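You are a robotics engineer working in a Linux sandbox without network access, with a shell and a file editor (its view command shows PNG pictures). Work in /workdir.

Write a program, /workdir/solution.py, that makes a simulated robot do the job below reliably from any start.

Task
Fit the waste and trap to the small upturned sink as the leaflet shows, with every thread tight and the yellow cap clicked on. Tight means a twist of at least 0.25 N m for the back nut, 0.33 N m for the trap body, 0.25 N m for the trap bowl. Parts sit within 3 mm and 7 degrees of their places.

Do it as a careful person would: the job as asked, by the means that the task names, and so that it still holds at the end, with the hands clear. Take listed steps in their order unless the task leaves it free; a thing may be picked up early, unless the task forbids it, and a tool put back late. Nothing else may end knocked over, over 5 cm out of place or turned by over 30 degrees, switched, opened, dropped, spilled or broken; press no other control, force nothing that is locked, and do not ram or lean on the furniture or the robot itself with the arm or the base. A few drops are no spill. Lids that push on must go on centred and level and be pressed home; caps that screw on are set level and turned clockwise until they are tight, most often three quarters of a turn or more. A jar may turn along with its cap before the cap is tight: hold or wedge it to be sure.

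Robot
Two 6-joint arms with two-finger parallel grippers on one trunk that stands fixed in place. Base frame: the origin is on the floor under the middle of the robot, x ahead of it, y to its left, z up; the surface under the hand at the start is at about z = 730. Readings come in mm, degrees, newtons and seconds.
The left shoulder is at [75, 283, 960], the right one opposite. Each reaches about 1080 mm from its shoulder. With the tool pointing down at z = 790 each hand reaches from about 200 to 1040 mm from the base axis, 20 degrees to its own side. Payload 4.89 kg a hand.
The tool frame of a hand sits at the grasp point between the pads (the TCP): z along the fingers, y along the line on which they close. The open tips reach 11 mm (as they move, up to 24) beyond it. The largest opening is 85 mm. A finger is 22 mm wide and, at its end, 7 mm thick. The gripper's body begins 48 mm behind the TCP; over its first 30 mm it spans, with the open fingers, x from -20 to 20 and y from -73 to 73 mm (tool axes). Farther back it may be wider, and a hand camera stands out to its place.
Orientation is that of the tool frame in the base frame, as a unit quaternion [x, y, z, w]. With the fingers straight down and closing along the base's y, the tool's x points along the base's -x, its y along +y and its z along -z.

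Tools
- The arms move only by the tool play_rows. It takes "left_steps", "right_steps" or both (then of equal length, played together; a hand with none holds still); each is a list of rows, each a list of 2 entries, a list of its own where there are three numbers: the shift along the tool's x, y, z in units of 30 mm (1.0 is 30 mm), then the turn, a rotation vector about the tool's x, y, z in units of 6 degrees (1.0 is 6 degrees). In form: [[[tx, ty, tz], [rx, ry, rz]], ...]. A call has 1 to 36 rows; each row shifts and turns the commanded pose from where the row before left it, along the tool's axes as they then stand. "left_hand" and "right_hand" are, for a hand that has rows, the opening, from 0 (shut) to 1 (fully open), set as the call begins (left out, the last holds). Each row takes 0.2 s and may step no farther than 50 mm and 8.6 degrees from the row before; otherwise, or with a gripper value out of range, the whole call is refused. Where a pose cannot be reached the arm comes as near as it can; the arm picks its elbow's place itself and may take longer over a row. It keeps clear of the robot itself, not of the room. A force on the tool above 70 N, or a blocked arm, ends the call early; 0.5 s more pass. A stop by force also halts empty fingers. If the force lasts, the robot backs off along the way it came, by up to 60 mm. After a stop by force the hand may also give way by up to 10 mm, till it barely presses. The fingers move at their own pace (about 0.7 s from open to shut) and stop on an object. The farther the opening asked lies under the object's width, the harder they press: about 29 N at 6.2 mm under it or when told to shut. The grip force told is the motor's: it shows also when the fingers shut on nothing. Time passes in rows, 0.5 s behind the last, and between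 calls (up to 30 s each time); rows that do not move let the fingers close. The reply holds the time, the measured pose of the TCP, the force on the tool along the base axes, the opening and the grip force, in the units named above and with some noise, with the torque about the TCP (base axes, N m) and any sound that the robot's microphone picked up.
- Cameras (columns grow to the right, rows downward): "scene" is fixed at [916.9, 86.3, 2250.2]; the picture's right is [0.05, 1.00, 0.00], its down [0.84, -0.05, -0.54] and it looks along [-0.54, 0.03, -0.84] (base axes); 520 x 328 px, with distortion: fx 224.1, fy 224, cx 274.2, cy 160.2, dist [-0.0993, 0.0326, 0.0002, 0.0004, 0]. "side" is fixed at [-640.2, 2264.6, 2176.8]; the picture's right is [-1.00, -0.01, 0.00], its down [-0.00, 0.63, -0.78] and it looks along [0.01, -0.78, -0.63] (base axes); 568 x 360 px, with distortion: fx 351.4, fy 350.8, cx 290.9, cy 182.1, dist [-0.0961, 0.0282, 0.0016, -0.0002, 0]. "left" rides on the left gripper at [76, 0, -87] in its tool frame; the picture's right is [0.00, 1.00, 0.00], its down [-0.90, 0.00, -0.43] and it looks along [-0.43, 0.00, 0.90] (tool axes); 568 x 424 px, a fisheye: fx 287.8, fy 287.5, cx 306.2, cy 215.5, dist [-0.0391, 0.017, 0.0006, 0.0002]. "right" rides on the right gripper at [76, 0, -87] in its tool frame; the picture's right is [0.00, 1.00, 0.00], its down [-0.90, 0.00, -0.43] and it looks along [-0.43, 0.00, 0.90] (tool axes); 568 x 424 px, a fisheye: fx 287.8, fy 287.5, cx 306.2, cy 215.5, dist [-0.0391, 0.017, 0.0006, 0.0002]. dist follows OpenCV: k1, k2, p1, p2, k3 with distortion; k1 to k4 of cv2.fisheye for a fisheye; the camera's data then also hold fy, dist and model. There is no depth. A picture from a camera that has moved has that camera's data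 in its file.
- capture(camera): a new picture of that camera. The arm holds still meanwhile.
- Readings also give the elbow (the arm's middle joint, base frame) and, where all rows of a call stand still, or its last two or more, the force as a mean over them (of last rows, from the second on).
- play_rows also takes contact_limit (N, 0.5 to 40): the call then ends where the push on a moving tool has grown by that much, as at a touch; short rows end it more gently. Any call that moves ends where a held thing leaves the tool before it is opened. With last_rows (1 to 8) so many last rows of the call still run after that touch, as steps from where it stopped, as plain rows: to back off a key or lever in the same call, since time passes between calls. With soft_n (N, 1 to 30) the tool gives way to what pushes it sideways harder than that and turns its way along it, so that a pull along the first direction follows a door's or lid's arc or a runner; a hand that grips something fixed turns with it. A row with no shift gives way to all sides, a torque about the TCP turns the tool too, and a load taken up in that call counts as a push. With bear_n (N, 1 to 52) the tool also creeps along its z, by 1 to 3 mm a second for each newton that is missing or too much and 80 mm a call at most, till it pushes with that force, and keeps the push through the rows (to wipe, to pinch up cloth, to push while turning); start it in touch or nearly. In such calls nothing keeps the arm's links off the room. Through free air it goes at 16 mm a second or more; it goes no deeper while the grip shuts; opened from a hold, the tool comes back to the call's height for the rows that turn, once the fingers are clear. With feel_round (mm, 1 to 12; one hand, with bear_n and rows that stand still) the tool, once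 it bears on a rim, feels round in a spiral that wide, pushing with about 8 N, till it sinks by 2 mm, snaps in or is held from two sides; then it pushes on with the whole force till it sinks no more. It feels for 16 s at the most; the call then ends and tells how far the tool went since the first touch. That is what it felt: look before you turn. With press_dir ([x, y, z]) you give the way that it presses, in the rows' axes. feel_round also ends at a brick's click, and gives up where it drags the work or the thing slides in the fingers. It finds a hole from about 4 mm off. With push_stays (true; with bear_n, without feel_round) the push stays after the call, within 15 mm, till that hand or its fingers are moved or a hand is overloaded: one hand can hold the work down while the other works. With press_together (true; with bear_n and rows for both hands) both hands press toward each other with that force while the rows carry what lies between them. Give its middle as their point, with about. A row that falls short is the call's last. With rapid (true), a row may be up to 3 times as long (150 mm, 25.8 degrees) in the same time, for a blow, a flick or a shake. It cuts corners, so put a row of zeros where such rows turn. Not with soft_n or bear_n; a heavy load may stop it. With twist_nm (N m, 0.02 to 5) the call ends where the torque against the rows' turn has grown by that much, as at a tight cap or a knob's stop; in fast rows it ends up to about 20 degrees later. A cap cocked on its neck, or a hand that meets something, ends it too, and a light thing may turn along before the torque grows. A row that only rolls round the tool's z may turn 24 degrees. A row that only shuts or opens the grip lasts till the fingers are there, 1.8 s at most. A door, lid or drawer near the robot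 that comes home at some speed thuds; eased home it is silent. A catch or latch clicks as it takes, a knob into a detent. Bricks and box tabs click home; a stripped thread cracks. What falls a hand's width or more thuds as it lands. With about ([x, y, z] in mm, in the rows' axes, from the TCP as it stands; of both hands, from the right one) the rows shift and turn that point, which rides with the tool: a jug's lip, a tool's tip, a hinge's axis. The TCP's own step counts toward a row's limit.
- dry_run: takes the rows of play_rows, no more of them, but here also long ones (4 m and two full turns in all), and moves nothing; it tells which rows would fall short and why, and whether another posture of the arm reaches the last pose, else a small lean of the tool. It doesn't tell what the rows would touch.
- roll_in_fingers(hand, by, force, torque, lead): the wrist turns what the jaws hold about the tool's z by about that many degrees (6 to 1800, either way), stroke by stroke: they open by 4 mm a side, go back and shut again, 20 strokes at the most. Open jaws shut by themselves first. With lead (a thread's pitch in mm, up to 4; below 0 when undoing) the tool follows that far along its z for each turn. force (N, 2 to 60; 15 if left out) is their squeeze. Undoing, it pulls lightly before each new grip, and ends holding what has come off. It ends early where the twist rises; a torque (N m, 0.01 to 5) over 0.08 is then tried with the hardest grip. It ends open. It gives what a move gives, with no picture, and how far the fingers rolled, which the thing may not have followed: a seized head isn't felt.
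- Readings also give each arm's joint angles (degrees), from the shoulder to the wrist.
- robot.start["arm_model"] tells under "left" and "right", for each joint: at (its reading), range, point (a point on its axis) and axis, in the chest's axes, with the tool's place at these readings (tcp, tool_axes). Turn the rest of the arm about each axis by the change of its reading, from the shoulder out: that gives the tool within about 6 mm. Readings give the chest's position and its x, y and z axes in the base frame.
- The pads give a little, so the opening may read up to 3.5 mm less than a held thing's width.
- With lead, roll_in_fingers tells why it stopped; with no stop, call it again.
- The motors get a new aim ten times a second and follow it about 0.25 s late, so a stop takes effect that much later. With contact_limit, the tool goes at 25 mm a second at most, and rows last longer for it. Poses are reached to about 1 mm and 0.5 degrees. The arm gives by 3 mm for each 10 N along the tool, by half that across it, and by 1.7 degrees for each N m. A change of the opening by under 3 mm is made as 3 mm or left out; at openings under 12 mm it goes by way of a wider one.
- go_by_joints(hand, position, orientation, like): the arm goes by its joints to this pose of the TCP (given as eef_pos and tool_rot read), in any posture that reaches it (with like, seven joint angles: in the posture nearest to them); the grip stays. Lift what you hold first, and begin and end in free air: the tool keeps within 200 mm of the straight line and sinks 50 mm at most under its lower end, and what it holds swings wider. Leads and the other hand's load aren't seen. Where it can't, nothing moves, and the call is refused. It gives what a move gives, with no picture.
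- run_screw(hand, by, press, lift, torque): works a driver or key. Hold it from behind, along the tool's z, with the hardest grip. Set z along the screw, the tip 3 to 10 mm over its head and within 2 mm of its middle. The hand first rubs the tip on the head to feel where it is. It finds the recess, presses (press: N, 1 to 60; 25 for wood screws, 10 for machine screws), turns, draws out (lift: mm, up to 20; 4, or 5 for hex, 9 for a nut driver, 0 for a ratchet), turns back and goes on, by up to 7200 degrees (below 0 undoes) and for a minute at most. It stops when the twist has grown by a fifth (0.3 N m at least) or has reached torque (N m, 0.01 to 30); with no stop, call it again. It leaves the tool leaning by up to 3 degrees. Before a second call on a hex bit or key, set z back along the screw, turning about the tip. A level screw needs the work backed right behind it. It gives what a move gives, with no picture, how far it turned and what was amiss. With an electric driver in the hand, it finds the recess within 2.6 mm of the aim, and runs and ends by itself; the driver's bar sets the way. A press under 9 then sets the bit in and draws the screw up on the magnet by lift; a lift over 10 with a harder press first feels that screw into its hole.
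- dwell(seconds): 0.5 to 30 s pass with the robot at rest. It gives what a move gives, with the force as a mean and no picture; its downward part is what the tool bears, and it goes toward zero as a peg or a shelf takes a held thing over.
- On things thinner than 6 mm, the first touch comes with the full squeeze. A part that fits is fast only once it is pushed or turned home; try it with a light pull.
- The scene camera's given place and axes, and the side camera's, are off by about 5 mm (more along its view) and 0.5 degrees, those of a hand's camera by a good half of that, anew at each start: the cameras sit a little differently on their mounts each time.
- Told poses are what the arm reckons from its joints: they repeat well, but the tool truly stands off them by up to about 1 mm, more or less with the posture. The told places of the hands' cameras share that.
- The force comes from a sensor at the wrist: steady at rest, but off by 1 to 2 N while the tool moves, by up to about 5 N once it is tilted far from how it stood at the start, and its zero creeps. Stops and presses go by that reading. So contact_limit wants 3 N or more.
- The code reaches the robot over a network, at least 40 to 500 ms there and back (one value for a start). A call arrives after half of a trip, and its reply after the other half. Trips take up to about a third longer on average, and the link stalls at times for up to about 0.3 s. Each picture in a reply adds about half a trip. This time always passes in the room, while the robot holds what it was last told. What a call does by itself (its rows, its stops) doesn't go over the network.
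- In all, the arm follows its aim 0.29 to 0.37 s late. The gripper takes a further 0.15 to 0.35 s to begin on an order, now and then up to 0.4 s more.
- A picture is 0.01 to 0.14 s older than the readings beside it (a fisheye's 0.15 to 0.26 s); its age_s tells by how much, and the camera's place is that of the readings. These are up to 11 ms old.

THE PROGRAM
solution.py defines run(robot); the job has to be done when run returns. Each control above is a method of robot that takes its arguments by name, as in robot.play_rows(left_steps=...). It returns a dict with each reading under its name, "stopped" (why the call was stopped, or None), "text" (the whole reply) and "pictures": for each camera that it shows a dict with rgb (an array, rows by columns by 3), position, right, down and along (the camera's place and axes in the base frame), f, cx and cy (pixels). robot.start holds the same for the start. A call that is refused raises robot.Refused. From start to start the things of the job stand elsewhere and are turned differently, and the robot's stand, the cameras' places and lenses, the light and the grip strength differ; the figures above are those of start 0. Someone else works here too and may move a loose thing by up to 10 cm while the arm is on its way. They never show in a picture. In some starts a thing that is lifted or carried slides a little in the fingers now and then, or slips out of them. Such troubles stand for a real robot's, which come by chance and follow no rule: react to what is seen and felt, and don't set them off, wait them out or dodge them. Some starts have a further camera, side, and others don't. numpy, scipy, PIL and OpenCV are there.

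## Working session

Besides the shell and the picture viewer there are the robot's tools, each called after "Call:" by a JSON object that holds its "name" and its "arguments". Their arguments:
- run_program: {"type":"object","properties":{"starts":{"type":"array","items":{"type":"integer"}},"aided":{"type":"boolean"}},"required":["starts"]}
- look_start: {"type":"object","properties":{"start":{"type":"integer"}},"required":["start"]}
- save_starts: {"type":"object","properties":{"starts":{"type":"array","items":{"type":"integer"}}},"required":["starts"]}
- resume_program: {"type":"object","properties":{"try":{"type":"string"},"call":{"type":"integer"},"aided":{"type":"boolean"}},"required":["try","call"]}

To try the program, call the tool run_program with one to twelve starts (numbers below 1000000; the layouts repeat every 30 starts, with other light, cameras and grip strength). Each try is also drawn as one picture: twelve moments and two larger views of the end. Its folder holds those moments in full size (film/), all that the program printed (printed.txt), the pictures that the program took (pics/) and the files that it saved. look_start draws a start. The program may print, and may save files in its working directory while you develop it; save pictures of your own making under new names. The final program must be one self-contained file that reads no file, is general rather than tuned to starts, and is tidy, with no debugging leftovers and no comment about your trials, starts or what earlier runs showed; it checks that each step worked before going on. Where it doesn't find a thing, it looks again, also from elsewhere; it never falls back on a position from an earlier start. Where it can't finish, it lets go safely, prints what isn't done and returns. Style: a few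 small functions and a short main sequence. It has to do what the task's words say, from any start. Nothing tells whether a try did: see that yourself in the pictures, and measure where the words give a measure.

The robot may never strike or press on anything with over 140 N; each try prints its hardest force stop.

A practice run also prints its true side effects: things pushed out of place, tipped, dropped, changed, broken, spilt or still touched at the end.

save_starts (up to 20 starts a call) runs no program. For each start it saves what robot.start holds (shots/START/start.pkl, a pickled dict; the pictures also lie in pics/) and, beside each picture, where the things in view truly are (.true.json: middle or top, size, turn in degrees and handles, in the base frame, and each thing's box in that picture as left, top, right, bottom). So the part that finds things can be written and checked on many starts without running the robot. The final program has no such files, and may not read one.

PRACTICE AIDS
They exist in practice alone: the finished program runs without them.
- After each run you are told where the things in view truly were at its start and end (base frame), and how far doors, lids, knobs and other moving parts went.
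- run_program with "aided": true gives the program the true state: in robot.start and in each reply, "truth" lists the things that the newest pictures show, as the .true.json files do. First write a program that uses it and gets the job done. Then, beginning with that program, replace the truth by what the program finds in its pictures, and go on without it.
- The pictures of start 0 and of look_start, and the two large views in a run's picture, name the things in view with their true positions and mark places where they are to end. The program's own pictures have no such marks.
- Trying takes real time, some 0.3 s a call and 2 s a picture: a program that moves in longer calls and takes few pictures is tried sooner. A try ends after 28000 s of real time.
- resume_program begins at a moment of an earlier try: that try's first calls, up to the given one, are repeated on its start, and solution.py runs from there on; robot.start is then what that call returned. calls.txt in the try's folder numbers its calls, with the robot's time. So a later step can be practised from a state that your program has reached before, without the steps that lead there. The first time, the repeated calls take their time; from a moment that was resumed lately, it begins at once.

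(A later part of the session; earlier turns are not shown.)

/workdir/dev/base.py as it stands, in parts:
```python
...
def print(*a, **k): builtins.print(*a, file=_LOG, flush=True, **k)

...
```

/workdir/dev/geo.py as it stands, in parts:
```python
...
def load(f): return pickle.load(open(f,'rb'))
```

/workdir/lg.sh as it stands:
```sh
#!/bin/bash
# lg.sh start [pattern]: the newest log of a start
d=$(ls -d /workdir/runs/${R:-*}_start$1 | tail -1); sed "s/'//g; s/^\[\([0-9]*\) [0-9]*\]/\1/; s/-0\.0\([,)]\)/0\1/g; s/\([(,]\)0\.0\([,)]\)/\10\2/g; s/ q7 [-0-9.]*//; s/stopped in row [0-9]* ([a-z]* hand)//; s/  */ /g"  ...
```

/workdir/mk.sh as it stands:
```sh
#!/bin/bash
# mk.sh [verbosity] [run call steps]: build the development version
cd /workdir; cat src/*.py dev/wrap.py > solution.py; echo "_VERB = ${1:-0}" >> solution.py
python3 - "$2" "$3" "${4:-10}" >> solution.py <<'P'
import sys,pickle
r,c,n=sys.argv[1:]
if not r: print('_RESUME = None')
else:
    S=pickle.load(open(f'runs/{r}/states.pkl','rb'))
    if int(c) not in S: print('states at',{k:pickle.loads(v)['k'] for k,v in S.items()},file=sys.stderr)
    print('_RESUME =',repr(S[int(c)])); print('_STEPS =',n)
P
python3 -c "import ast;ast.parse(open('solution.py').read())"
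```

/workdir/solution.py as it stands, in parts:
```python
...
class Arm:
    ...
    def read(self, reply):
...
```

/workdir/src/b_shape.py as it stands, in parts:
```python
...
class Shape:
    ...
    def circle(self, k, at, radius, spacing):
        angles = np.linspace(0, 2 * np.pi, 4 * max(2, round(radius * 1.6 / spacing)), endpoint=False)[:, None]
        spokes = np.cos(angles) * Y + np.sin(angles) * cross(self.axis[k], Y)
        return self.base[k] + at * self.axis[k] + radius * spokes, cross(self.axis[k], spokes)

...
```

Call:
{"name": "resume_program", "arguments": {"try": "runs/069_start103", "call": 335, "aided": true}}

```text
start 103: the program ran to its end; ended at 942 s after 110 calls; force stops 0; side effects: none; picture: runs/070_start103/film.png
truly, at the start (base frame, mm): rubber washer middle [320.0, 170.0, 751.0], turned -90.0 degrees; overflow collar middle [431.0, 170.0, 751.0], turned 0.0 degrees; rubber washer middle [320.0, 255.0, 751.0], turned -90.0 degrees; tail seal middle [538.0, 192.0, 745.0], turned 93.0 degrees; dip tube middle [495.0, -329.0, 775.0], turned -176.0 degrees; trap seal middle [520.0, -200.0, 751.0], turned -90.0 degrees; back nut middle [350.0, 339.0, 737.0], turned 163.0 degrees; trap body middle [321.0, -345.0, 765.0], turned 150.0 degrees; trap bowl middle [315.0, -200.0, 764.0], turned -94.0 degrees; blanking cap middle [590.0, -113.0, 741.0], turned 96.0 degrees; small upturned sink middle [420.0, -15.0, 811.0], turned -90.0 degrees; waste leaflet middle [745.0, -41.0, 863.0], turned -95.0 degrees; wooden parts board middle [420.0, -15.0, 742.0], turned -90.0 degrees
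truly, at the end (base frame, mm): rubber washer middle [419.0, -17.0, 820.0], turned -106.0 degrees; overflow collar middle [419.0, -33.0, 834.0], turned -90.0 degrees; rubber washer middle [419.0, -17.0, 847.0], turned 176.0 degrees; tail seal middle [419.0, -17.0, 880.0], turned 92.0 degrees; dip tube middle [419.0, -16.0, 925.0], turned -176.0 degrees; trap seal middle [520.0, -200.0, 751.0], turned -90.0 degrees; back nut middle [419.0, -17.0, 857.0], turned -160.0 degrees; trap body middle [419.0, -13.0, 903.0], turned -87.0 degrees; trap bowl middle [315.0, -200.0, 764.0], turned -94.0 degrees; blanking cap middle [590.0, -113.0, 741.0], turned 96.0 degrees
The trap seal is tight, but not quite in its place.
The trap bowl is tight, but not quite in its place.
The yellow cap is tight, but not quite in its place.
```

```bash
cd /workdir; R=070 ./lg.sh 103 "examine|screwed|TROUB|DONE|END|Trace" 170
```

```text
342 examine trap body v3 0.57 (0.8,0.1,28.2) t1 y-119 err(0.1,0.3,0.9) tt0 ty-119 mis(0,7.2,0.9,-29.6)
404 screwed True total 1050 [0.04, 0.13, 0.2, 0.27, 0.35, 0.42, 0.5] Tz 0.50 (-2.1,0.2,21.0) t1 y-88 err(-1.2,0.8,-0.3) tt0 ty-87
410 examine trap body v6 0.55 (-1.2,-0.8,21.0) t0 y-87 err(-0.4,-0.2,-0.3) tt0 ty-87 mis(0,0.0,0,2.7)
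410 == DONE trap body
416 examine dip tube v9 0.55 (75.2,-314.1,-107.0) t0 err(0.2,-0.2,-0.3) tt0 
438 examine dip tube v14 0.45 (0.7,-0.6,43.0) t0 err(1.6,0.3,-0.3) tt0 mis(2.0,0,0.0,0)
438 == DONE dip tube
444 examine dip tube v17 0.44 (-0.4,-1.1,43.0) t0 err(0.5,-0.2,-0.3) tt0 mis(0.9,0,0.0,0)
444 == DONE dip tube
445 END robot time 941.7
```

```bash
cd /workdir; ./mk.sh 0 069_start103 408 1
```

```text
(no output)
```

Call:
{"name": "resume_program", "arguments": {"try": "runs/069_start103", "call": 408, "aided": true}}

```text
start 103: the program ran to its end; ended at 893 s after 14 calls; force stops 0; side effects: none; picture: runs/071_start103/film.png
truly, at the start (base frame, mm): rubber washer middle [320.0, 170.0, 751.0], turned -90.0 degrees; overflow collar middle [431.0, 170.0, 751.0], turned 0.0 degrees; rubber washer middle [320.0, 255.0, 751.0], turned -90.0 degrees; tail seal middle [538.0, 192.0, 745.0], turned 93.0 degrees; dip tube middle [495.0, -329.0, 775.0], turned -176.0 degrees; trap seal middle [520.0, -200.0, 751.0], turned -90.0 degrees; back nut middle [350.0, 339.0, 737.0], turned 163.0 degrees; trap body middle [321.0, -345.0, 765.0], turned 150.0 degrees; trap bowl middle [315.0, -200.0, 764.0], turned -94.0 degrees; blanking cap middle [590.0, -113.0, 741.0], turned 96.0 degrees; small upturned sink middle [420.0, -15.0, 811.0], turned -90.0 degrees; waste leaflet middle [745.0, -41.0, 863.0], turned -95.0 degrees; wooden parts board middle [420.0, -15.0, 742.0], turned -90.0 degrees
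truly, at the end (base frame, mm): rubber washer middle [420.0, -16.0, 820.0], turned -106.0 degrees; overflow collar middle [420.0, -32.0, 834.0], turned -90.0 degrees; rubber washer middle [420.0, -16.0, 847.0], turned 177.0 degrees; dip tube middle [495.0, -329.0, 775.0], turned -176.0 degrees; trap seal middle [520.0, -200.0, 751.0], turned -90.0 degrees; back nut middle [419.0, -16.0, 857.0], turned -160.0 degrees; trap body middle [419.0, -12.0, 903.0], turned -88.0 degrees; trap bowl middle [315.0, -200.0, 764.0], turned -94.0 degrees; blanking cap middle [590.0, -113.0, 741.0], turned 96.0 degrees
The overflow collar is tight, but not quite in its place.
The dip tube is tight, but not quite in its place.
The trap seal is tight, but not quite in its place.
The dip tube is tight, but not quite in its place.
The trap bowl is tight, but not quite in its place.
The yellow cap is tight, but not quite in its place.
```

```bash
cd /workdir; R=071 ./lg.sh 103 . 170 | head -20
```

```text
415 examine trap body v3 0.30 NONE 
421 work moved (-1.6,0.1) err (0.3,1.0) sinkyaw -90 collar -87.3 true -90
421 work moved (0,0.0) err (0.3,1.0) sinkyaw -90 collar -87.4 true -90
421 examine trap body v6 0.56 (-0.7,0.1,21.0) t0 y-88 err(0.2,-0.3,-0.3) tt0 ty-88 mis(0,0.0,0,1.6)
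421 == DONE trap body
422 END robot time 893.4
```

```bash
cd /workdir; cat src/*.py > solution.py; python3 -m pyflakes solution.py 2>&1 | head; python3 - <<'E'
import ast,re
s=open('solution.py').read(); t=ast.parse(s)
names=[n.name for n in ast.walk(t) if isinstance(n,(ast.FunctionDef,ast.ClassDef))]
for n in ast.walk(t):
    if isinstance(n,ast.Assign):
        for x in ast.walk(n.targets[0]):
            if isinstance(x,ast.Attribute): names.append(x.attr)
            if isinstance(x,ast.Name) and x.id.isupper(): names.append(x.id)
    if isinstance(n,ast.AnnAssign): names.append(n.target.id)
    if isinstance(n,(ast.Import,ast.ImportFrom)): names+= [a.asname or a.name for a in n.names]
print([n for n in set(names) if len(re.findall(r'\b%s\b'%n,s))<2])
print(max(map(len,s.splitlines())), len(s.splitlines()), [ (n.name,n.end_lineno-n.lineno+1) for n in ast.walk(t) if isinstance(n,ast.FunctionDef) and n.end_lineno-n.lineno>26])
E
grep -n "open(\|print(\|pickle\|truth" solution.py
```

```text
python3.13: No module named pyflakes
[]
134 1478 []
1474:                print("The %s is tight, but not quite in its place." % before.name)
1476:        print("Not fitted: %s (%s)." % (", ".join(dict.fromkeys(part.name for part in waiting)), error))
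```

Call:
{"name": "run_program", "arguments": {"starts": [120,121,122,123,124,125,126,127,128,129,130,131]}}

```text
start 120: the program ran to its end; ended at 1456 s after 657 calls; force stops 0; side effects: none; picture: runs/072_start120/film.png
truly, at the start (base frame, mm): rubber washer middle [470.0, 120.0, 751.0], turned -90.0 degrees; overflow collar middle [598.0, 134.0, 751.0], turned 71.0 degrees; rubber washer middle [470.0, 205.0, 751.0], turned -90.0 degrees; tail seal middle [692.0, 121.0, 745.0], turned -24.0 degrees; dip tube middle [421.0, -277.0, 775.0], turned -121.0 degrees; trap seal middle [670.0, -250.0, 751.0], turned -90.0 degrees; back nut middle [655.0, 278.0, 742.0], turned 21.0 degrees; trap body middle [450.0, -366.0, 766.0], turned -36.0 degrees; trap bowl middle [589.0, -268.0, 764.0], turned 178.0 degrees; blanking cap middle [627.0, -357.0, 749.0], turned 175.0 degrees; small upturned sink middle [570.0, -65.0, 811.0], turned -90.0 degrees; wooden parts board middle [570.0, -65.0, 742.0], turned -90.0 degrees; waste leaflet middle [889.0, -89.0, 863.0], turned -93.0 degrees
truly, at the end (base frame, mm): rubber washer middle [566.0, -61.0, 847.0], turned -128.0 degrees; overflow collar middle [565.0, -76.0, 834.0], turned -93.0 degrees; rubber washer middle [565.0, -61.0, 820.0], turned -49.0 degrees; tail seal middle [565.0, -61.0, 880.0], turned -30.0 degrees; dip tube middle [566.0, -60.0, 925.0], turned -124.0 degrees; trap seal middle [565.0, -60.0, 924.0], turned -162.0 degrees; back nut middle [565.0, -60.0, 857.0], turned 52.0 degrees; trap body middle [565.0, -57.0, 903.0], turned -92.0 degrees; trap bowl middle [565.0, -60.0, 951.0], turned -9.0 degrees; blanking cap middle [567.0, -2.0, 930.0], turned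 -125.0 degrees

start 121: the program ran to its end; ended at 1605 s after 742 calls; force stops 0; side effects: none; picture: runs/072_start121/film.png
truly, at the start (base frame, mm): rubber washer middle [520.0, 220.0, 751.0], turned -90.0 degrees; overflow collar middle [631.0, 220.0, 751.0], turned 0.0 degrees; rubber washer middle [520.0, 305.0, 751.0], turned -90.0 degrees; tail seal middle [765.0, 231.0, 745.0], turned 100.0 degrees; dip tube middle [753.0, -237.0, 775.0], turned -111.0 degrees; trap seal middle [720.0, -150.0, 751.0], turned -90.0 degrees; back nut middle [563.0, 396.0, 737.0], turned 13.0 degrees; trap body middle [475.0, -263.0, 766.0], turned -90.0 degrees; trap bowl middle [644.0, -234.0, 764.0], turned 175.0 degrees; blanking cap middle [570.0, -283.0, 749.0], turned 148.0 degrees; small upturned sink middle [620.0, 35.0, 811.0], turned -90.0 degrees; wooden parts board middle [620.0, 35.0, 742.0], turned -90.0 degrees
truly, at the end (base frame, mm): rubber washer middle [618.0, 32.0, 820.0], turned -93.0 degrees; overflow collar middle [618.0, 16.0, 834.0], turned -92.0 degrees; rubber washer middle [618.0, 32.0, 847.0], turned -36.0 degrees; tail seal middle [618.0, 31.0, 880.0], turned 92.0 degrees; dip tube middle [619.0, 32.0, 925.0], turned -112.0 degrees; trap seal middle [618.0, 32.0, 924.0], turned 6.0 degrees; back nut middle [618.0, 32.0, 857.0], turned -169.0 degrees; trap body middle [618.0, 35.0, 903.0], turned -90.0 degrees; trap bowl middle [618.0, 32.0, 951.0], turned 9.0 degrees; blanking cap middle [618.0, 90.0, 930.0], turned 89.0 degrees

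start 122: the program ran to its end; ended at 1329 s after 602 calls; force stops 0; side effects: none; picture: runs/072_start122/film.png
truly, at the start (base frame, mm): rubber washer middle [370.0, 120.0, 751.0], turned -90.0 degrees; overflow collar middle [481.0, 120.0, 751.0], turned 0.0 degrees; rubber washer middle [370.0, 205.0, 751.0], turned -90.0 degrees; tail seal middle [571.0, 120.0, 745.0], turned -2.0 degrees; dip tube middle [352.0, -436.0, 744.0], turned -180.0 degrees; trap seal middle [570.0, -250.0, 751.0], turned -90.0 degrees; back nut middle [489.0, 283.0, 742.0], turned -28.0 degrees; trap body middle [370.0, -290.0, 773.0], turned -90.0 degrees; trap bowl middle [475.0, -250.0, 764.0], turned -90.0 degrees; blanking cap middle [511.0, -402.0, 739.0], turned -90.0 degrees; small upturned sink middle [470.0, -65.0, 811.0], turned -90.0 degrees; waste leaflet middle [798.0, -100.0, 863.0], turned -73.0 degrees; wooden parts board middle [470.0, -65.0, 742.0], turned -90.0 degrees
truly, at the end (base frame, mm): rubber washer middle [470.0, -67.0, 820.0], turned -46.0 degrees; overflow collar middle [471.0, -83.0, 834.0], turned -88.0 degrees; rubber washer middle [470.0, -67.0, 847.0], turned 28.0 degrees; tail seal middle [470.0, -67.0, 880.0], turned 3.0 degrees; dip tube middle [469.0, -67.0, 925.0], turned -113.0 degrees; trap seal middle [470.0, -66.0, 924.0], turned 131.0 degrees; back nut middle [470.0, -66.0, 857.0], turned -5.0 degrees; trap body middle [470.0, -63.0, 903.0], turned -88.0 degrees; trap bowl middle [470.0, -66.0, 951.0], turned 84.0 degrees; blanking cap middle [467.0, -8.0, 930.0], turned 122.0 degrees

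start 123: the program ran to its end; ended at 1714 s after 783 calls; force stops 0; side effects: none; picture: runs/072_start123/film.png
truly, at the start (base frame, mm): rubber washer middle [470.0, 120.0, 751.0], turned -90.0 degrees; overflow collar middle [590.0, 138.0, 751.0], turned -88.0 degrees; rubber washer middle [470.0, 205.0, 751.0], turned -90.0 degrees; tail seal middle [661.0, 114.0, 745.0], turned 43.0 degrees; dip tube middle [753.0, -139.0, 754.0], turned -20.0 degrees; trap seal middle [670.0, -250.0, 751.0], turned -90.0 degrees; back nut middle [633.0, 251.0, 747.0], turned 26.0 degrees; trap body middle [457.0, -271.0, 767.0], turned -180.0 degrees; trap bowl middle [571.0, -371.0, 764.0], turned 11.0 degrees; blanking cap middle [637.0, -384.0, 749.0], turned -8.0 degrees; waste leaflet middle [876.0, -148.0, 863.0], turned -94.0 degrees; small upturned sink middle [570.0, -65.0, 811.0], turned -90.0 degrees; wooden parts board middle [570.0, -65.0, 742.0], turned -90.0 degrees
truly, at the end (base frame, mm): rubber washer middle [567.0, -60.0, 820.0], turned 0.0 degrees; overflow collar middle [582.0, -65.0, 834.0], turned -19.0 degrees; rubber washer middle [566.0, -59.0, 847.0], turned 37.0 degrees; tail seal middle [566.0, -59.0, 880.0], turned 117.0 degrees; dip tube middle [567.0, -59.0, 925.0], turned -1.0 degrees; trap seal middle [567.0, -59.0, 924.0], turned -92.0 degrees; back nut middle [566.0, -59.0, 857.0], turned -137.0 degrees; trap body middle [566.0, -56.0, 903.0], turned -92.0 degrees; trap bowl middle [566.0, -59.0, 951.0], turned -176.0 degrees; blanking cap middle [568.0, -1.0, 930.0], turned 95.0 degrees

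start 124: the program ran to its end; ended at 1549 s after 638 calls; force stops 0; side effects: none; picture: runs/072_start124/film.png
truly, at the start (base frame, mm): rubber washer middle [320.0, 220.0, 751.0], turned -90.0 degrees; overflow collar middle [431.0, 220.0, 751.0], turned 0.0 degrees; rubber washer middle [320.0, 305.0, 751.0], turned -90.0 degrees; tail seal middle [528.0, 232.0, 745.0], turned 86.0 degrees; dip tube middle [541.0, -279.0, 775.0], turned -2.0 degrees; trap seal middle [520.0, -150.0, 751.0], turned -90.0 degrees; back nut middle [454.0, 341.0, 747.0], turned 73.0 degrees; trap body middle [400.0, -286.0, 766.0], turned 102.0 degrees; trap bowl middle [262.0, -186.0, 762.0], turned -13.0 degrees; blanking cap middle [467.0, -320.0, 739.0], turned -170.0 degrees; small upturned sink middle [420.0, 35.0, 811.0], turned -90.0 degrees; wooden parts board middle [420.0, 35.0, 742.0], turned -90.0 degrees; waste leaflet middle [747.0, 27.0, 863.0], turned -106.0 degrees
truly, at the end (base frame, mm): rubber washer middle [417.0, 43.0, 820.0], turned -76.0 degrees; overflow collar middle [417.0, 27.0, 834.0], turned -90.0 degrees; rubber washer middle [417.0, 43.0, 847.0], turned -35.0 degrees; tail seal middle [417.0, 42.0, 880.0], turned 87.0 degrees; dip tube middle [417.0, 43.0, 925.0], turned -1.0 degrees; trap seal middle [417.0, 43.0, 924.0], turned -67.0 degrees; back nut middle [417.0, 42.0, 857.0], turned -160.0 degrees; trap body middle [417.0, 46.0, 903.0], turned -86.0 degrees; trap bowl middle [417.0, 42.0, 951.0], turned 177.0 degrees; blanking cap middle [413.0, 100.0, 930.0], turned 132.0 degrees

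start 125: the program ran to its end; ended at 1574 s after 670 calls; force stops 0; side effects: none; picture: runs/072_start125/film.png
truly, at the start (base frame, mm): rubber washer middle [420.0, 170.0, 751.0], turned -90.0 degrees; overflow collar middle [531.0, 170.0, 751.0], turned 0.0 degrees; rubber washer middle [420.0, 255.0, 751.0], turned -90.0 degrees; tail seal middle [652.0, 171.0, 745.0], turned -55.0 degrees; dip tube middle [667.0, -293.0, 775.0], turned 40.0 degrees; trap seal middle [620.0, -200.0, 751.0], turned -90.0 degrees; back nut middle [533.0, 312.0, 745.0], turned -14.0 degrees; trap body middle [437.0, -367.0, 760.0], turned 4.0 degrees; trap bowl middle [626.0, -369.0, 754.0], turned 129.0 degrees; blanking cap middle [534.0, -259.0, 749.0], turned 96.0 degrees; small upturned sink middle [520.0, -15.0, 811.0], turned -90.0 degrees; wooden parts board middle [520.0, -15.0, 742.0], turned -90.0 degrees; waste leaflet middle [815.0, 27.0, 863.0], turned -88.0 degrees
truly, at the end (base frame, mm): rubber washer middle [519.0, -15.0, 820.0], turned -63.0 degrees; overflow collar middle [519.0, -30.0, 834.0], turned -92.0 degrees; rubber washer middle [519.0, -14.0, 847.0], turned 161.0 degrees; tail seal middle [519.0, -13.0, 880.0], turned -58.0 degrees; dip tube middle [519.0, -14.0, 925.0], turned 43.0 degrees; trap seal middle [519.0, -14.0, 924.0], turned 15.0 degrees; back nut middle [519.0, -14.0, 857.0], turned -165.0 degrees; trap body middle [519.0, -11.0, 903.0], turned -90.0 degrees; trap bowl middle [519.0, -14.0, 951.0], turned -71.0 degrees; blanking cap middle [518.0, 44.0, 930.0], turned 34.0 degrees

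start 126: the program ran to its end; ended at 1340 s after 634 calls; force stops 0; side effects: none; picture: runs/072_start126/film.png
truly, at the start (base frame, mm): rubber washer middle [470.0, 220.0, 751.0], turned -90.0 degrees; overflow collar middle [581.0, 220.0, 751.0], turned 0.0 degrees; rubber washer middle [470.0, 305.0, 751.0], turned -90.0 degrees; tail seal middle [702.0, 259.0, 745.0], turned 7.0 degrees; dip tube middle [594.0, -280.0, 775.0], turned 3.0 degrees; trap seal middle [670.0, -150.0, 751.0], turned -90.0 degrees; back nut middle [662.0, 350.0, 747.0], turned 166.0 degrees; trap body middle [460.0, -188.0, 767.0], turned -157.0 degrees; trap bowl middle [556.0, -170.0, 764.0], turned 0.0 degrees; blanking cap middle [643.0, -308.0, 739.0], turned -36.0 degrees; small upturned sink middle [570.0, 35.0, 811.0], turned -90.0 degrees
truly, at the end (base frame, mm): rubber washer middle [571.0, 36.0, 820.0], turned -138.0 degrees; overflow collar middle [570.0, 20.0, 834.0], turned -93.0 degrees; rubber washer middle [571.0, 35.0, 847.0], turned 53.0 degrees; tail seal middle [570.0, 35.0, 880.0], turned 1.0 degrees; dip tube middle [571.0, 36.0, 925.0], turned 2.0 degrees; trap seal middle [570.0, 36.0, 924.0], turned 117.0 degrees; back nut middle [570.0, 36.0, 857.0], turned -77.0 degrees; trap body middle [570.0, 39.0, 903.0], turned -90.0 degrees; trap bowl middle [570.0, 36.0, 951.0], turned -171.0 degrees; blanking cap middle [570.0, 94.0, 930.0], turned -61.0 degrees

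start 127: the program ran to its end; ended at 1603 s after 739 calls; force stops 0; side effects: none; picture: runs/072_start127/film.png
truly, at the start (base frame, mm): rubber washer middle [370.0, 220.0, 751.0], turned -90.0 degrees; overflow collar middle [484.0, 220.0, 751.0], turned -159.0 degrees; rubber washer middle [370.0, 305.0, 751.0], turned -90.0 degrees; tail seal middle [616.0, 256.0, 745.0], turned -115.0 degrees; dip tube middle [656.0, -245.0, 744.0], turned -97.0 degrees; trap seal middle [570.0, -150.0, 751.0], turned -90.0 degrees; back nut middle [515.0, 341.0, 747.0], turned -12.0 degrees; trap body middle [347.0, -183.0, 767.0], turned 61.0 degrees; trap bowl middle [475.0, -150.0, 764.0], turned -90.0 degrees; blanking cap middle [448.0, -323.0, 739.0], turned 90.0 degrees; small upturned sink middle [470.0, 35.0, 811.0], turned -90.0 degrees; waste leaflet middle [778.0, 6.0, 863.0], turned -89.0 degrees; wooden parts board middle [470.0, 35.0, 742.0], turned -90.0 degrees
truly, at the end (base frame, mm): rubber washer middle [471.0, 42.0, 820.0], turned -78.0 degrees; overflow collar middle [471.0, 27.0, 834.0], turned -92.0 degrees; rubber washer middle [471.0, 42.0, 847.0], turned -82.0 degrees; tail seal middle [471.0, 42.0, 880.0], turned -121.0 degrees; dip tube middle [472.0, 42.0, 925.0], turned -47.0 degrees; trap seal middle [472.0, 42.0, 924.0], turned 134.0 degrees; back nut middle [471.0, 42.0, 857.0], turned 105.0 degrees; trap body middle [471.0, 45.0, 903.0], turned -89.0 degrees; trap bowl middle [471.0, 42.0, 951.0], turned 96.0 degrees; blanking cap middle [470.0, 100.0, 930.0], turned -23.0 degrees

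start 128: the program ran to its end; ended at 1576 s after 644 calls; force stops 0; side effects: none; picture: runs/072_start128/film.png
truly, at the start (base frame, mm): rubber washer middle [520.0, 220.0, 751.0], turned -90.0 degrees; overflow collar middle [625.0, 265.0, 751.0], turned 164.0 degrees; rubber washer middle [520.0, 305.0, 751.0], turned -90.0 degrees; tail seal middle [739.0, 224.0, 745.0], turned -113.0 degrees; dip tube middle [710.0, -275.0, 775.0], turned -23.0 degrees; trap seal middle [720.0, -150.0, 751.0], turned -90.0 degrees; back nut middle [639.0, 358.0, 746.0], turned -176.0 degrees; trap body middle [455.0, -257.0, 763.0], turned 69.0 degrees; trap bowl middle [650.0, -284.0, 764.0], turned 2.0 degrees; blanking cap middle [655.0, -205.0, 749.0], turned -103.0 degrees; small upturned sink middle [620.0, 35.0, 811.0], turned -90.0 degrees
truly, at the end (base frame, mm): rubber washer middle [616.0, 32.0, 847.0], turned -136.0 degrees; overflow collar middle [615.0, 16.0, 834.0], turned -94.0 degrees; rubber washer middle [616.0, 31.0, 820.0], turned -74.0 degrees; tail seal middle [616.0, 31.0, 880.0], turned -126.0 degrees; dip tube middle [616.0, 31.0, 925.0], turned -22.0 degrees; trap seal middle [615.0, 32.0, 924.0], turned 115.0 degrees; back nut middle [616.0, 31.0, 857.0], turned -144.0 degrees; trap body middle [616.0, 35.0, 903.0], turned -89.0 degrees; trap bowl middle [616.0, 31.0, 951.0], turned -170.0 degrees; blanking cap middle [615.0, 89.0, 930.0], turned -162.0 degrees

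start 129: the program ran to its end; ended at 1939 s after 856 calls; force stops 0; side effects: none; picture: runs/072_start129/film.png
truly, at the start (base frame, mm): rubber washer middle [370.0, 120.0, 751.0], turned -90.0 degrees; overflow collar middle [522.0, 153.0, 751.0], turned 114.0 degrees; rubber washer middle [370.0, 205.0, 751.0], turned -90.0 degrees; tail seal middle [625.0, 136.0, 743.0], turned 104.0 degrees; dip tube middle [658.0, -113.0, 744.0], turned -90.0 degrees; trap seal middle [570.0, -250.0, 751.0], turned -90.0 degrees; back nut middle [508.0, 245.0, 747.0], turned -91.0 degrees; trap body middle [399.0, -264.0, 767.0], turned -38.0 degrees; trap bowl middle [597.0, -408.0, 759.0], turned 137.0 degrees; blanking cap middle [522.0, -409.0, 739.0], turned -78.0 degrees; small upturned sink middle [470.0, -65.0, 811.0], turned -90.0 degrees; waste leaflet middle [794.0, -24.0, 863.0], turned -88.0 degrees; wooden parts board middle [470.0, -65.0, 742.0], turned -90.0 degrees
truly, at the end (base frame, mm): rubber washer middle [473.0, -65.0, 820.0], turned -20.0 degrees; overflow collar middle [481.0, -78.0, 834.0], turned -64.0 degrees; rubber washer middle [474.0, -64.0, 847.0], turned -143.0 degrees; tail seal middle [474.0, -64.0, 880.0], turned 118.0 degrees; dip tube middle [475.0, -64.0, 925.0], turned -91.0 degrees; trap seal middle [474.0, -65.0, 924.0], turned 113.0 degrees; back nut middle [474.0, -65.0, 857.0], turned 38.0 degrees; trap body middle [475.0, -61.0, 903.0], turned -99.0 degrees; trap bowl middle [474.0, -65.0, 951.0], turned 37.0 degrees; blanking cap middle [484.0, -7.0, 930.0], turned -11.0 degrees

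start 130: the program ran to its end; ended at 1540 s after 708 calls; force stops 0; side effects: none; picture: runs/072_start130/film.png
truly, at the start (base frame, mm): rubber washer middle [520.0, 220.0, 751.0], turned -90.0 degrees; overflow collar middle [659.0, 242.0, 751.0], turned 32.0 degrees; rubber washer middle [520.0, 305.0, 751.0], turned -90.0 degrees; tail seal middle [747.0, 215.0, 745.0], turned 154.0 degrees; dip tube middle [805.0, -359.0, 744.0], turned -106.0 degrees; trap seal middle [720.0, -150.0, 751.0], turned -90.0 degrees; back nut middle [609.0, 359.0, 746.0], turned -166.0 degrees; trap body middle [505.0, -254.0, 767.0], turned 144.0 degrees; trap bowl middle [642.0, -310.0, 759.0], turned -102.0 degrees; blanking cap middle [599.0, -166.0, 749.0], turned -77.0 degrees; small upturned sink middle [620.0, 35.0, 811.0], turned -90.0 degrees; wooden parts board middle [620.0, 35.0, 742.0], turned -90.0 degrees
truly, at the end (base frame, mm): rubber washer middle [620.0, 37.0, 820.0], turned -76.0 degrees; overflow collar middle [621.0, 21.0, 834.0], turned -89.0 degrees; rubber washer middle [620.0, 36.0, 847.0], turned -64.0 degrees; tail seal middle [620.0, 36.0, 880.0], turned 148.0 degrees; dip tube middle [619.0, 37.0, 925.0], turned 167.0 degrees; trap seal middle [621.0, 37.0, 924.0], turned 91.0 degrees; back nut middle [620.0, 37.0, 857.0], turned -32.0 degrees; trap body middle [620.0, 40.0, 903.0], turned -89.0 degrees; trap bowl middle [620.0, 37.0, 951.0], turned -3.0 degrees; blanking cap middle [619.0, 95.0, 930.0], turned -137.0 degrees

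start 131: the program ran to its end; ended at 1371 s after 581 calls; force stops 0; side effects: none; picture: runs/072_start131/film.png
truly, at the start (base frame, mm): rubber washer middle [320.0, 70.0, 751.0], turned -90.0 degrees; overflow collar middle [431.0, 70.0, 751.0], turned 0.0 degrees; rubber washer middle [320.0, 155.0, 751.0], turned -90.0 degrees; tail seal middle [567.0, 50.0, 745.0], turned 116.0 degrees; dip tube middle [552.0, -394.0, 775.0], turned 59.0 degrees; trap seal middle [520.0, -300.0, 751.0], turned -90.0 degrees; back nut middle [447.0, 163.0, 747.0], turned 38.0 degrees; trap body middle [320.0, -339.0, 773.0], turned -90.0 degrees; trap bowl middle [428.0, -466.0, 754.0], turned 8.0 degrees; blanking cap middle [393.0, -368.0, 749.0], turned -65.0 degrees; small upturned sink middle [420.0, -115.0, 811.0], turned -90.0 degrees; waste leaflet middle [714.0, -138.0, 863.0], turned -87.0 degrees; wooden parts board middle [420.0, -115.0, 742.0], turned -90.0 degrees
truly, at the end (base frame, mm): rubber washer middle [420.0, -114.0, 820.0], turned -107.0 degrees; overflow collar middle [421.0, -129.0, 834.0], turned -90.0 degrees; rubber washer middle [420.0, -114.0, 847.0], turned -63.0 degrees; tail seal middle [420.0, -113.0, 880.0], turned 111.0 degrees; dip tube middle [420.0, -113.0, 925.0], turned 58.0 degrees; trap seal middle [421.0, -114.0, 924.0], turned 22.0 degrees; back nut middle [420.0, -114.0, 857.0], turned 151.0 degrees; trap body middle [420.0, -110.0, 903.0], turned -91.0 degrees; trap bowl middle [420.0, -114.0, 951.0], turned -178.0 degrees; blanking cap middle [421.0, -56.0, 930.0], turned -3.0 degrees
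```

View /workdir/runs/072_start123/film.png

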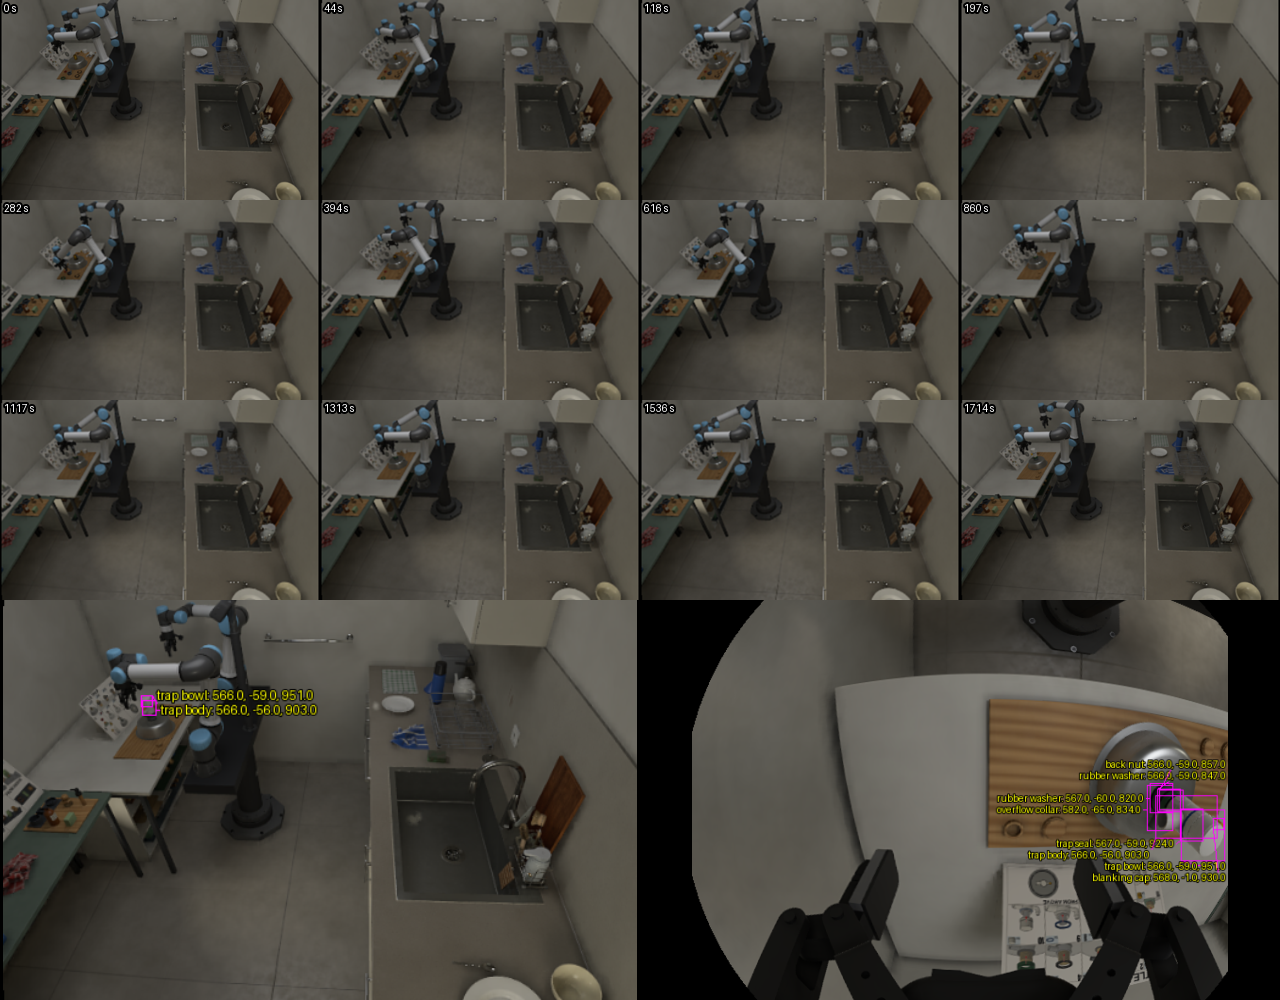

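```bash
cd /workdir; cp solution.py final_072.py; ls runs/072_start123 runs/072_start123/pics | head -20; cat runs/072_start12[39]/printed.txt; sed -n '100,110p' runs/072_start123/calls.txt | cut -c1-260
```

```text
runs/072_start123:
calls.txt
film
film.png
pics
printed.txt
solution.py

runs/072_start123/pics:
000_left.json
000_left.png
000_right.json
000_right.png
000_scene.json
000_scene.png
000_side.json
000_side.png
004_left.json
004_left.png
008_left.json
100 276.4 s capture
101 281.9 s play_rows
102 282.1 s capture
103 286.6 s play_rows
104 286.8 s capture
105 291.2 s play_rows
106 291.4 s capture
107 298.0 s dry_run
108 298.2 s dry_run
109 305.4 s play_rows
110 305.6 s capture
```

```bash
cd /workdir; for s in 123 129; do python3 - $s <<'E'
import sys,glob,json,os,numpy as np
s=sys.argv[1]; out=[]
fs=sorted(glob.glob(f'runs/072_start{s}/pics/*.json'))
if s=='123': print(open(fs[10]).read()[:500].replace('\n','').replace('  ',''))
print(len(fs), ' '.join(os.path.basename(f)[:5] for f in fs[4:]))
E
done
```

```text
{"position": [505.5, -177.0, 995.1], "right": [-0.8656, 0.5007, -0.0001], "down": [0.2828, 0.4889, 0.8252], "along": [0.4132, 0.7142, -0.5648], "f": 287.8, "cx": 306.2, "cy": 215.5, "fy": 287.5, "dist": [-0.0391, 0.017, 0.0006, 0.0002], "model": "fisheye", "age_s": 0.172}
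171 004_l 008_l 010_l 013_l 015_l 018_l 020_l 023_l 025_l 028_l 030_l 033_l 035_l 038_l 042_r 045_r 047_r 050_r 052_r 055_r 057_r 060_r 062_r 065_r 067_r 069_r 072_r 075_r 077_r 080_r 083_r 085_r 087_r 091_l 093_l 096_l 100_l 107_l 119_l 121_l 123_l 126_l 128_l 130_l 135_l 142_l 153_l 156_l 158_l 160_l 163_l 165_l 169_l 176_l 187_l 189_l 191_l 193_l 195_l 198_l 202_l 208_l 226_l 229_l 231_l 286_l 288_l 290_l 292_l 294_l 296_l 301_l 312_l 314_l 316_l 320_r 322_r 324_r 328_r 336_r 342_r 344_r 346_r 351_r 357_r 380_r 382_r 384_r 386_r 388_r 390_r 393_r 395_r 397_r 401_r 407_r 469_r 471_r 473_r 476_r 478_r 480_r 482_r 484_r 486_r 490_r 496_r 514_r 516_r 518_r 584_r 587_r 589_r 591_r 593_r 595_r 599_r 605_r 611_r 613_r 616_r 620_r 626_r 632_r 634_r 636_r 640_r 646_r 655_r 657_r 659_r 661_r 663_r 665_r 669_r 677_r 679_r 682_r 686_r 697_r 699_r 701_r 706_r 708_r 710_r 712_r 714_r 716_r 719_r 721_r 723_r 727_r 733_r 750_r 752_r 754_r 806_r 808_r 810_r 812_r 814_r 816_r 820_r 826_r 834_r 836_r 839_r
220 004_l 008_l 010_l 013_l 015_l 018_l 020_l 023_l 025_l 028_l 030_l 033_l 035_l 038_l 040_l 043_l 047_r 050_r 052_r 055_r 057_r 060_r 062_r 065_r 067_r 070_r 072_r 075_r 077_r 080_r 082_r 085_r 088_r 090_r 092_r 095_r 097_r 099_r 102_r 104_r 106_r 110_l 112_l 114_l 119_l 126_l 137_l 139_l 142_l 144_l 146_l 148_l 153_l 157_l 159_l 162_l 164_l 166_l 168_l 171_l 173_l 175_l 178_l 180_l 182_l 184_l 186_l 189_l 193_l 200_l 211_l 213_l 216_l 218_l 220_l 222_l 226_l 233_l 243_l 246_l 248_l 250_l 252_l 254_l 258_l 265_l 283_l 285_l 287_l 349_l 351_l 353_l 356_l 358_l 360_l 364_l 376_l 378_l 380_l 384_l 395_l 398_l 400_l 403_r 405_r 407_r 411_r 418_r 424_r 426_r 428_r 432_r 439_r 482_r 484_r 486_r 554_r 556_r 558_r 561_r 563_r 565_r 567_r 569_r 571_r 573_r 575_r 577_r 580_l 582_l 585_l 587_l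 589_l 591_l 593_l 595_l 597_l 599_l 601_l 603_l 605_l 607_l 609_l 613_r 615_r 617_r 621_r 627_r 633_r 635_r 637_r 641_r 648_r 654_r 656_r 658_r 662_r 668_r 675_r 677_r 679_r 682_r 684_r 686_r 690_r 698_r 700_r 702_r 706_r 717_r 719_r 722_r 727_r 729_r 731_r 738_r 740_r 742_r 744_r 746_r 748_r 750_r 752_r 755_r 759_r 766_r 783_r 785_r 787_r 837_r 839_r 842_r 844_r 846_r 848_r 852_r 861_r 863_r 865_r 867_r 869_r 871_r 873_r 875_r 877_r 879_r 882_r 884_r 886_r 888_r 890_r 894_r 900_r 909_r 911_r 913_r
```

```bash
cd /workdir; cat > dev/mont.py <<'E'
import sys,glob,cv2,numpy as np,json
def mont(run,nums,out,point,half=70,cols=6,size=200):
    ims=[]
    for n in nums:
        f=glob.glob(f'/workdir/runs/{run}/pics/{n:03d}_*.png')[0]; im=cv2.imread(f); c=json.load(open(f[:-3]+'json'))
        d=np.array(point)-c['position']; p=np.array([d@c['right'],d@c['down'],d@c['along']]); r=np.hypot(p[0],p[1]); th=np.arctan2(r,p[2])
        u,v=c['cx']+c['f']*th*p[0]/r,c['cy']+c['f']*th*p[1]/r; h=int(half*c['f']/np.linalg.norm(d))
        x=cv2.resize(cv2.getRectSubPix(im,(2*h,2*h),(float(u),float(v))),(size,size),interpolation=cv2.INTER_CUBIC)
        x=np.clip(x*1.4,0,255).astype(np.uint8)
        for vec,col in (((0,-60,0),(0,255,0)),):
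            d2=d+vec; p=np.array([d2@c['right'],d2@c['down'],d2@c['along']]); r=np.hypot(p[0],p[1]); th=np.arctan2(r,p[2])
            cv2.circle(x,(int(size/2+(c['cx']+c['f']*th*p[0]/r-u)*size/2/h),int(size/2+(c['cy']+c['f']*th*p[1]/r-v)*size/2/h)),3,col,-1)
        cv2.putText(x,str(n),(3,14),0,0.5,(0,255,255),1); ims.append(x)
    while len(ims)%cols: ims.append(ims[0]*0)
    cv2.imwrite(out,np.vstack([np.hstack(ims[i:i+cols]) for i in range(0,len(ims),cols)]))
E
cd dev; python3 -c "
from mont import *
mont('072_start123',[153,156,158,187,189,191,226,229,231,286,288,290,312,314,316,469,471,473],'/workdir/m123.png',(569,-63,834),half=90)
mont('072_start129',[153,157,159,162,211,213,216,243,246,248,283,285,287,349,351,353,482,554],'/workdir/m129.png',(470,-65,834),half=90)"
```

```text
(no output)
```

View /workdir/m123.png

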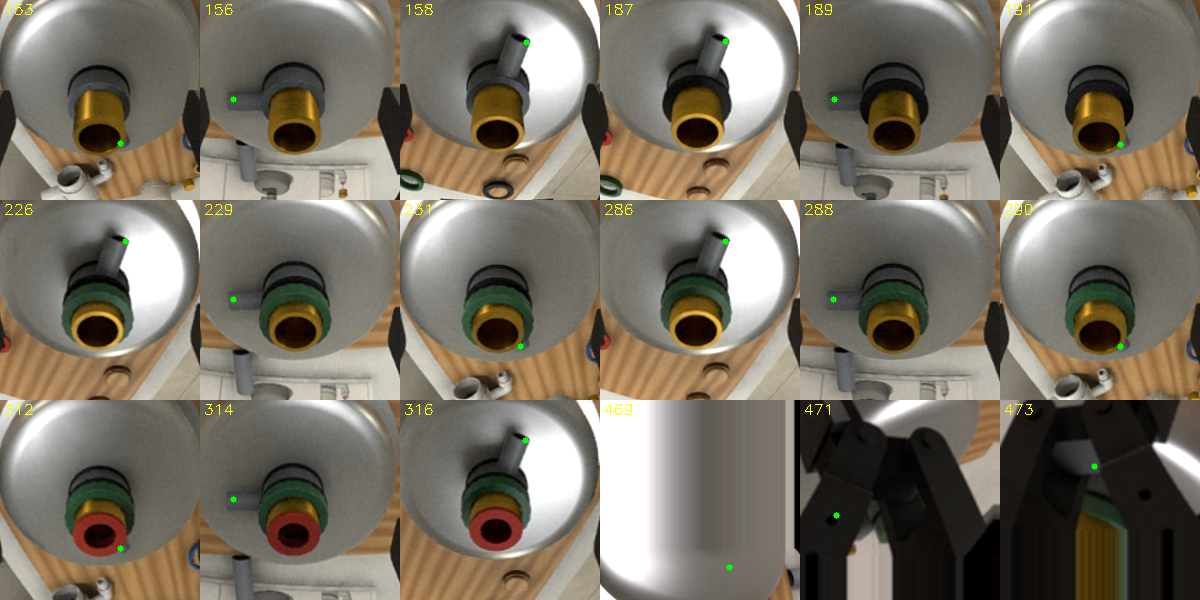

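View /workdir/m129.png

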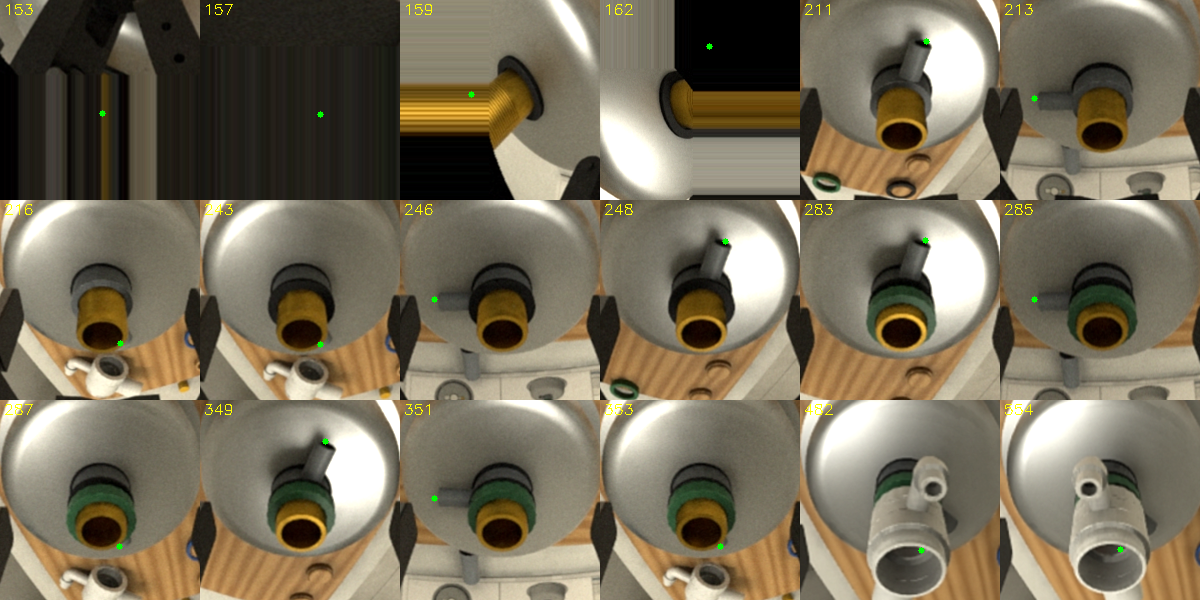

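```bash
cd /workdir/dev; python3 -c "
from mont import *
mont('072_start123',[407,496,514,516,518,584,587,589,611,613,616,839],'/workdir/m123.png',(568,-61,850),half=100)
mont('072_start129',[439,482,484,486,554,556,558,561,563,633,635,637],'/workdir/m129.png',(472,-65,850),half=100)
cv2.imwrite('/workdir/m123.png',np.vstack([cv2.imread('/workdir/m123.png'),cv2.imread('/workdir/m129.png')]))"; cd ..; sed -n '405,470p' runs/072_start123/calls.txt | awk '{printf "%s:%s%s ", $1,$2,substr($4,1,1)}'; echo; sed -n '436,486p' runs/072_start129/calls.txt | awk '{printf "%s:%s%s ", $1,$2,substr($4,1,1)}'
```

```text
405:904.8p 406:906.3p 407:907.6p 408:909.2p 409:910.8p 410:912.0p 411:913.2p 412:914.4p 413:915.8p 414:917.4p 415:918.9p 416:920.1p 417:921.3p 418:922.5p 419:927.3p 420:929.6p 421:931.0p 422:932.3p 423:935.6p 424:935.8c 425:940.2p 426:940.4c 427:944.8p 428:945.0c 429:956.2p 430:956.4c 431:960.8p 432:961.0c 433:965.4p 434:965.5c 435:970.7p 436:970.9c 437:975.3p 438:975.5c 439:980.0p 440:980.1c 441:989.6d 442:989.8d 443:994.5p 444:994.6c 445:996.0p 446:998.4p 447:999.8p 448:1001.3p 449:1006.4p 450:1006.6c 451:1008.0p 452:1009.6p 453:1010.8p 454:1012.0p 455:1013.1p 456:1014.5p 457:1015.9p 458:1017.4p 459:1019.0p 460:1020.2p 461:1021.2p 462:1022.6p 463:1023.8p 464:1025.6p 465:1027.0p 466:1030.4p 467:1030.6c 468:1035.0p 469:1035.2c 470:1039.7p 
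436:1000.2c 437:1004.6p 438:1004.8c 439:1009.2p 440:1009.3c 441:1016.8p 442:1017.9p 443:1020.3p 444:1021.8p 445:1025.0p 446:1026.1p 447:1027.5p 448:1028.8p 449:1034.9p 450:1036.0p 451:1038.4p 452:1039.9p 453:1042.7p 454:1043.8p 455:1045.6p 456:1046.9p 457:1052.8p 458:1054.0p 459:1056.5p 460:1058.1p 461:1061.0p 462:1062.2p 463:1064.1p 464:1065.5p 465:1071.4p 466:1072.5p 467:1075.1p 468:1077.0p 469:1079.8p 470:1080.9p 471:1082.4p 472:1083.8p 473:1089.9p 474:1091.0p 475:1093.4p 476:1094.9p 477:1097.7p 478:1098.8p 479:1100.3p 480:1101.7p 481:1107.8p 482:1108.9p 483:1111.5p 484:1113.0p 485:1114.8p 486:1115.7p 
```

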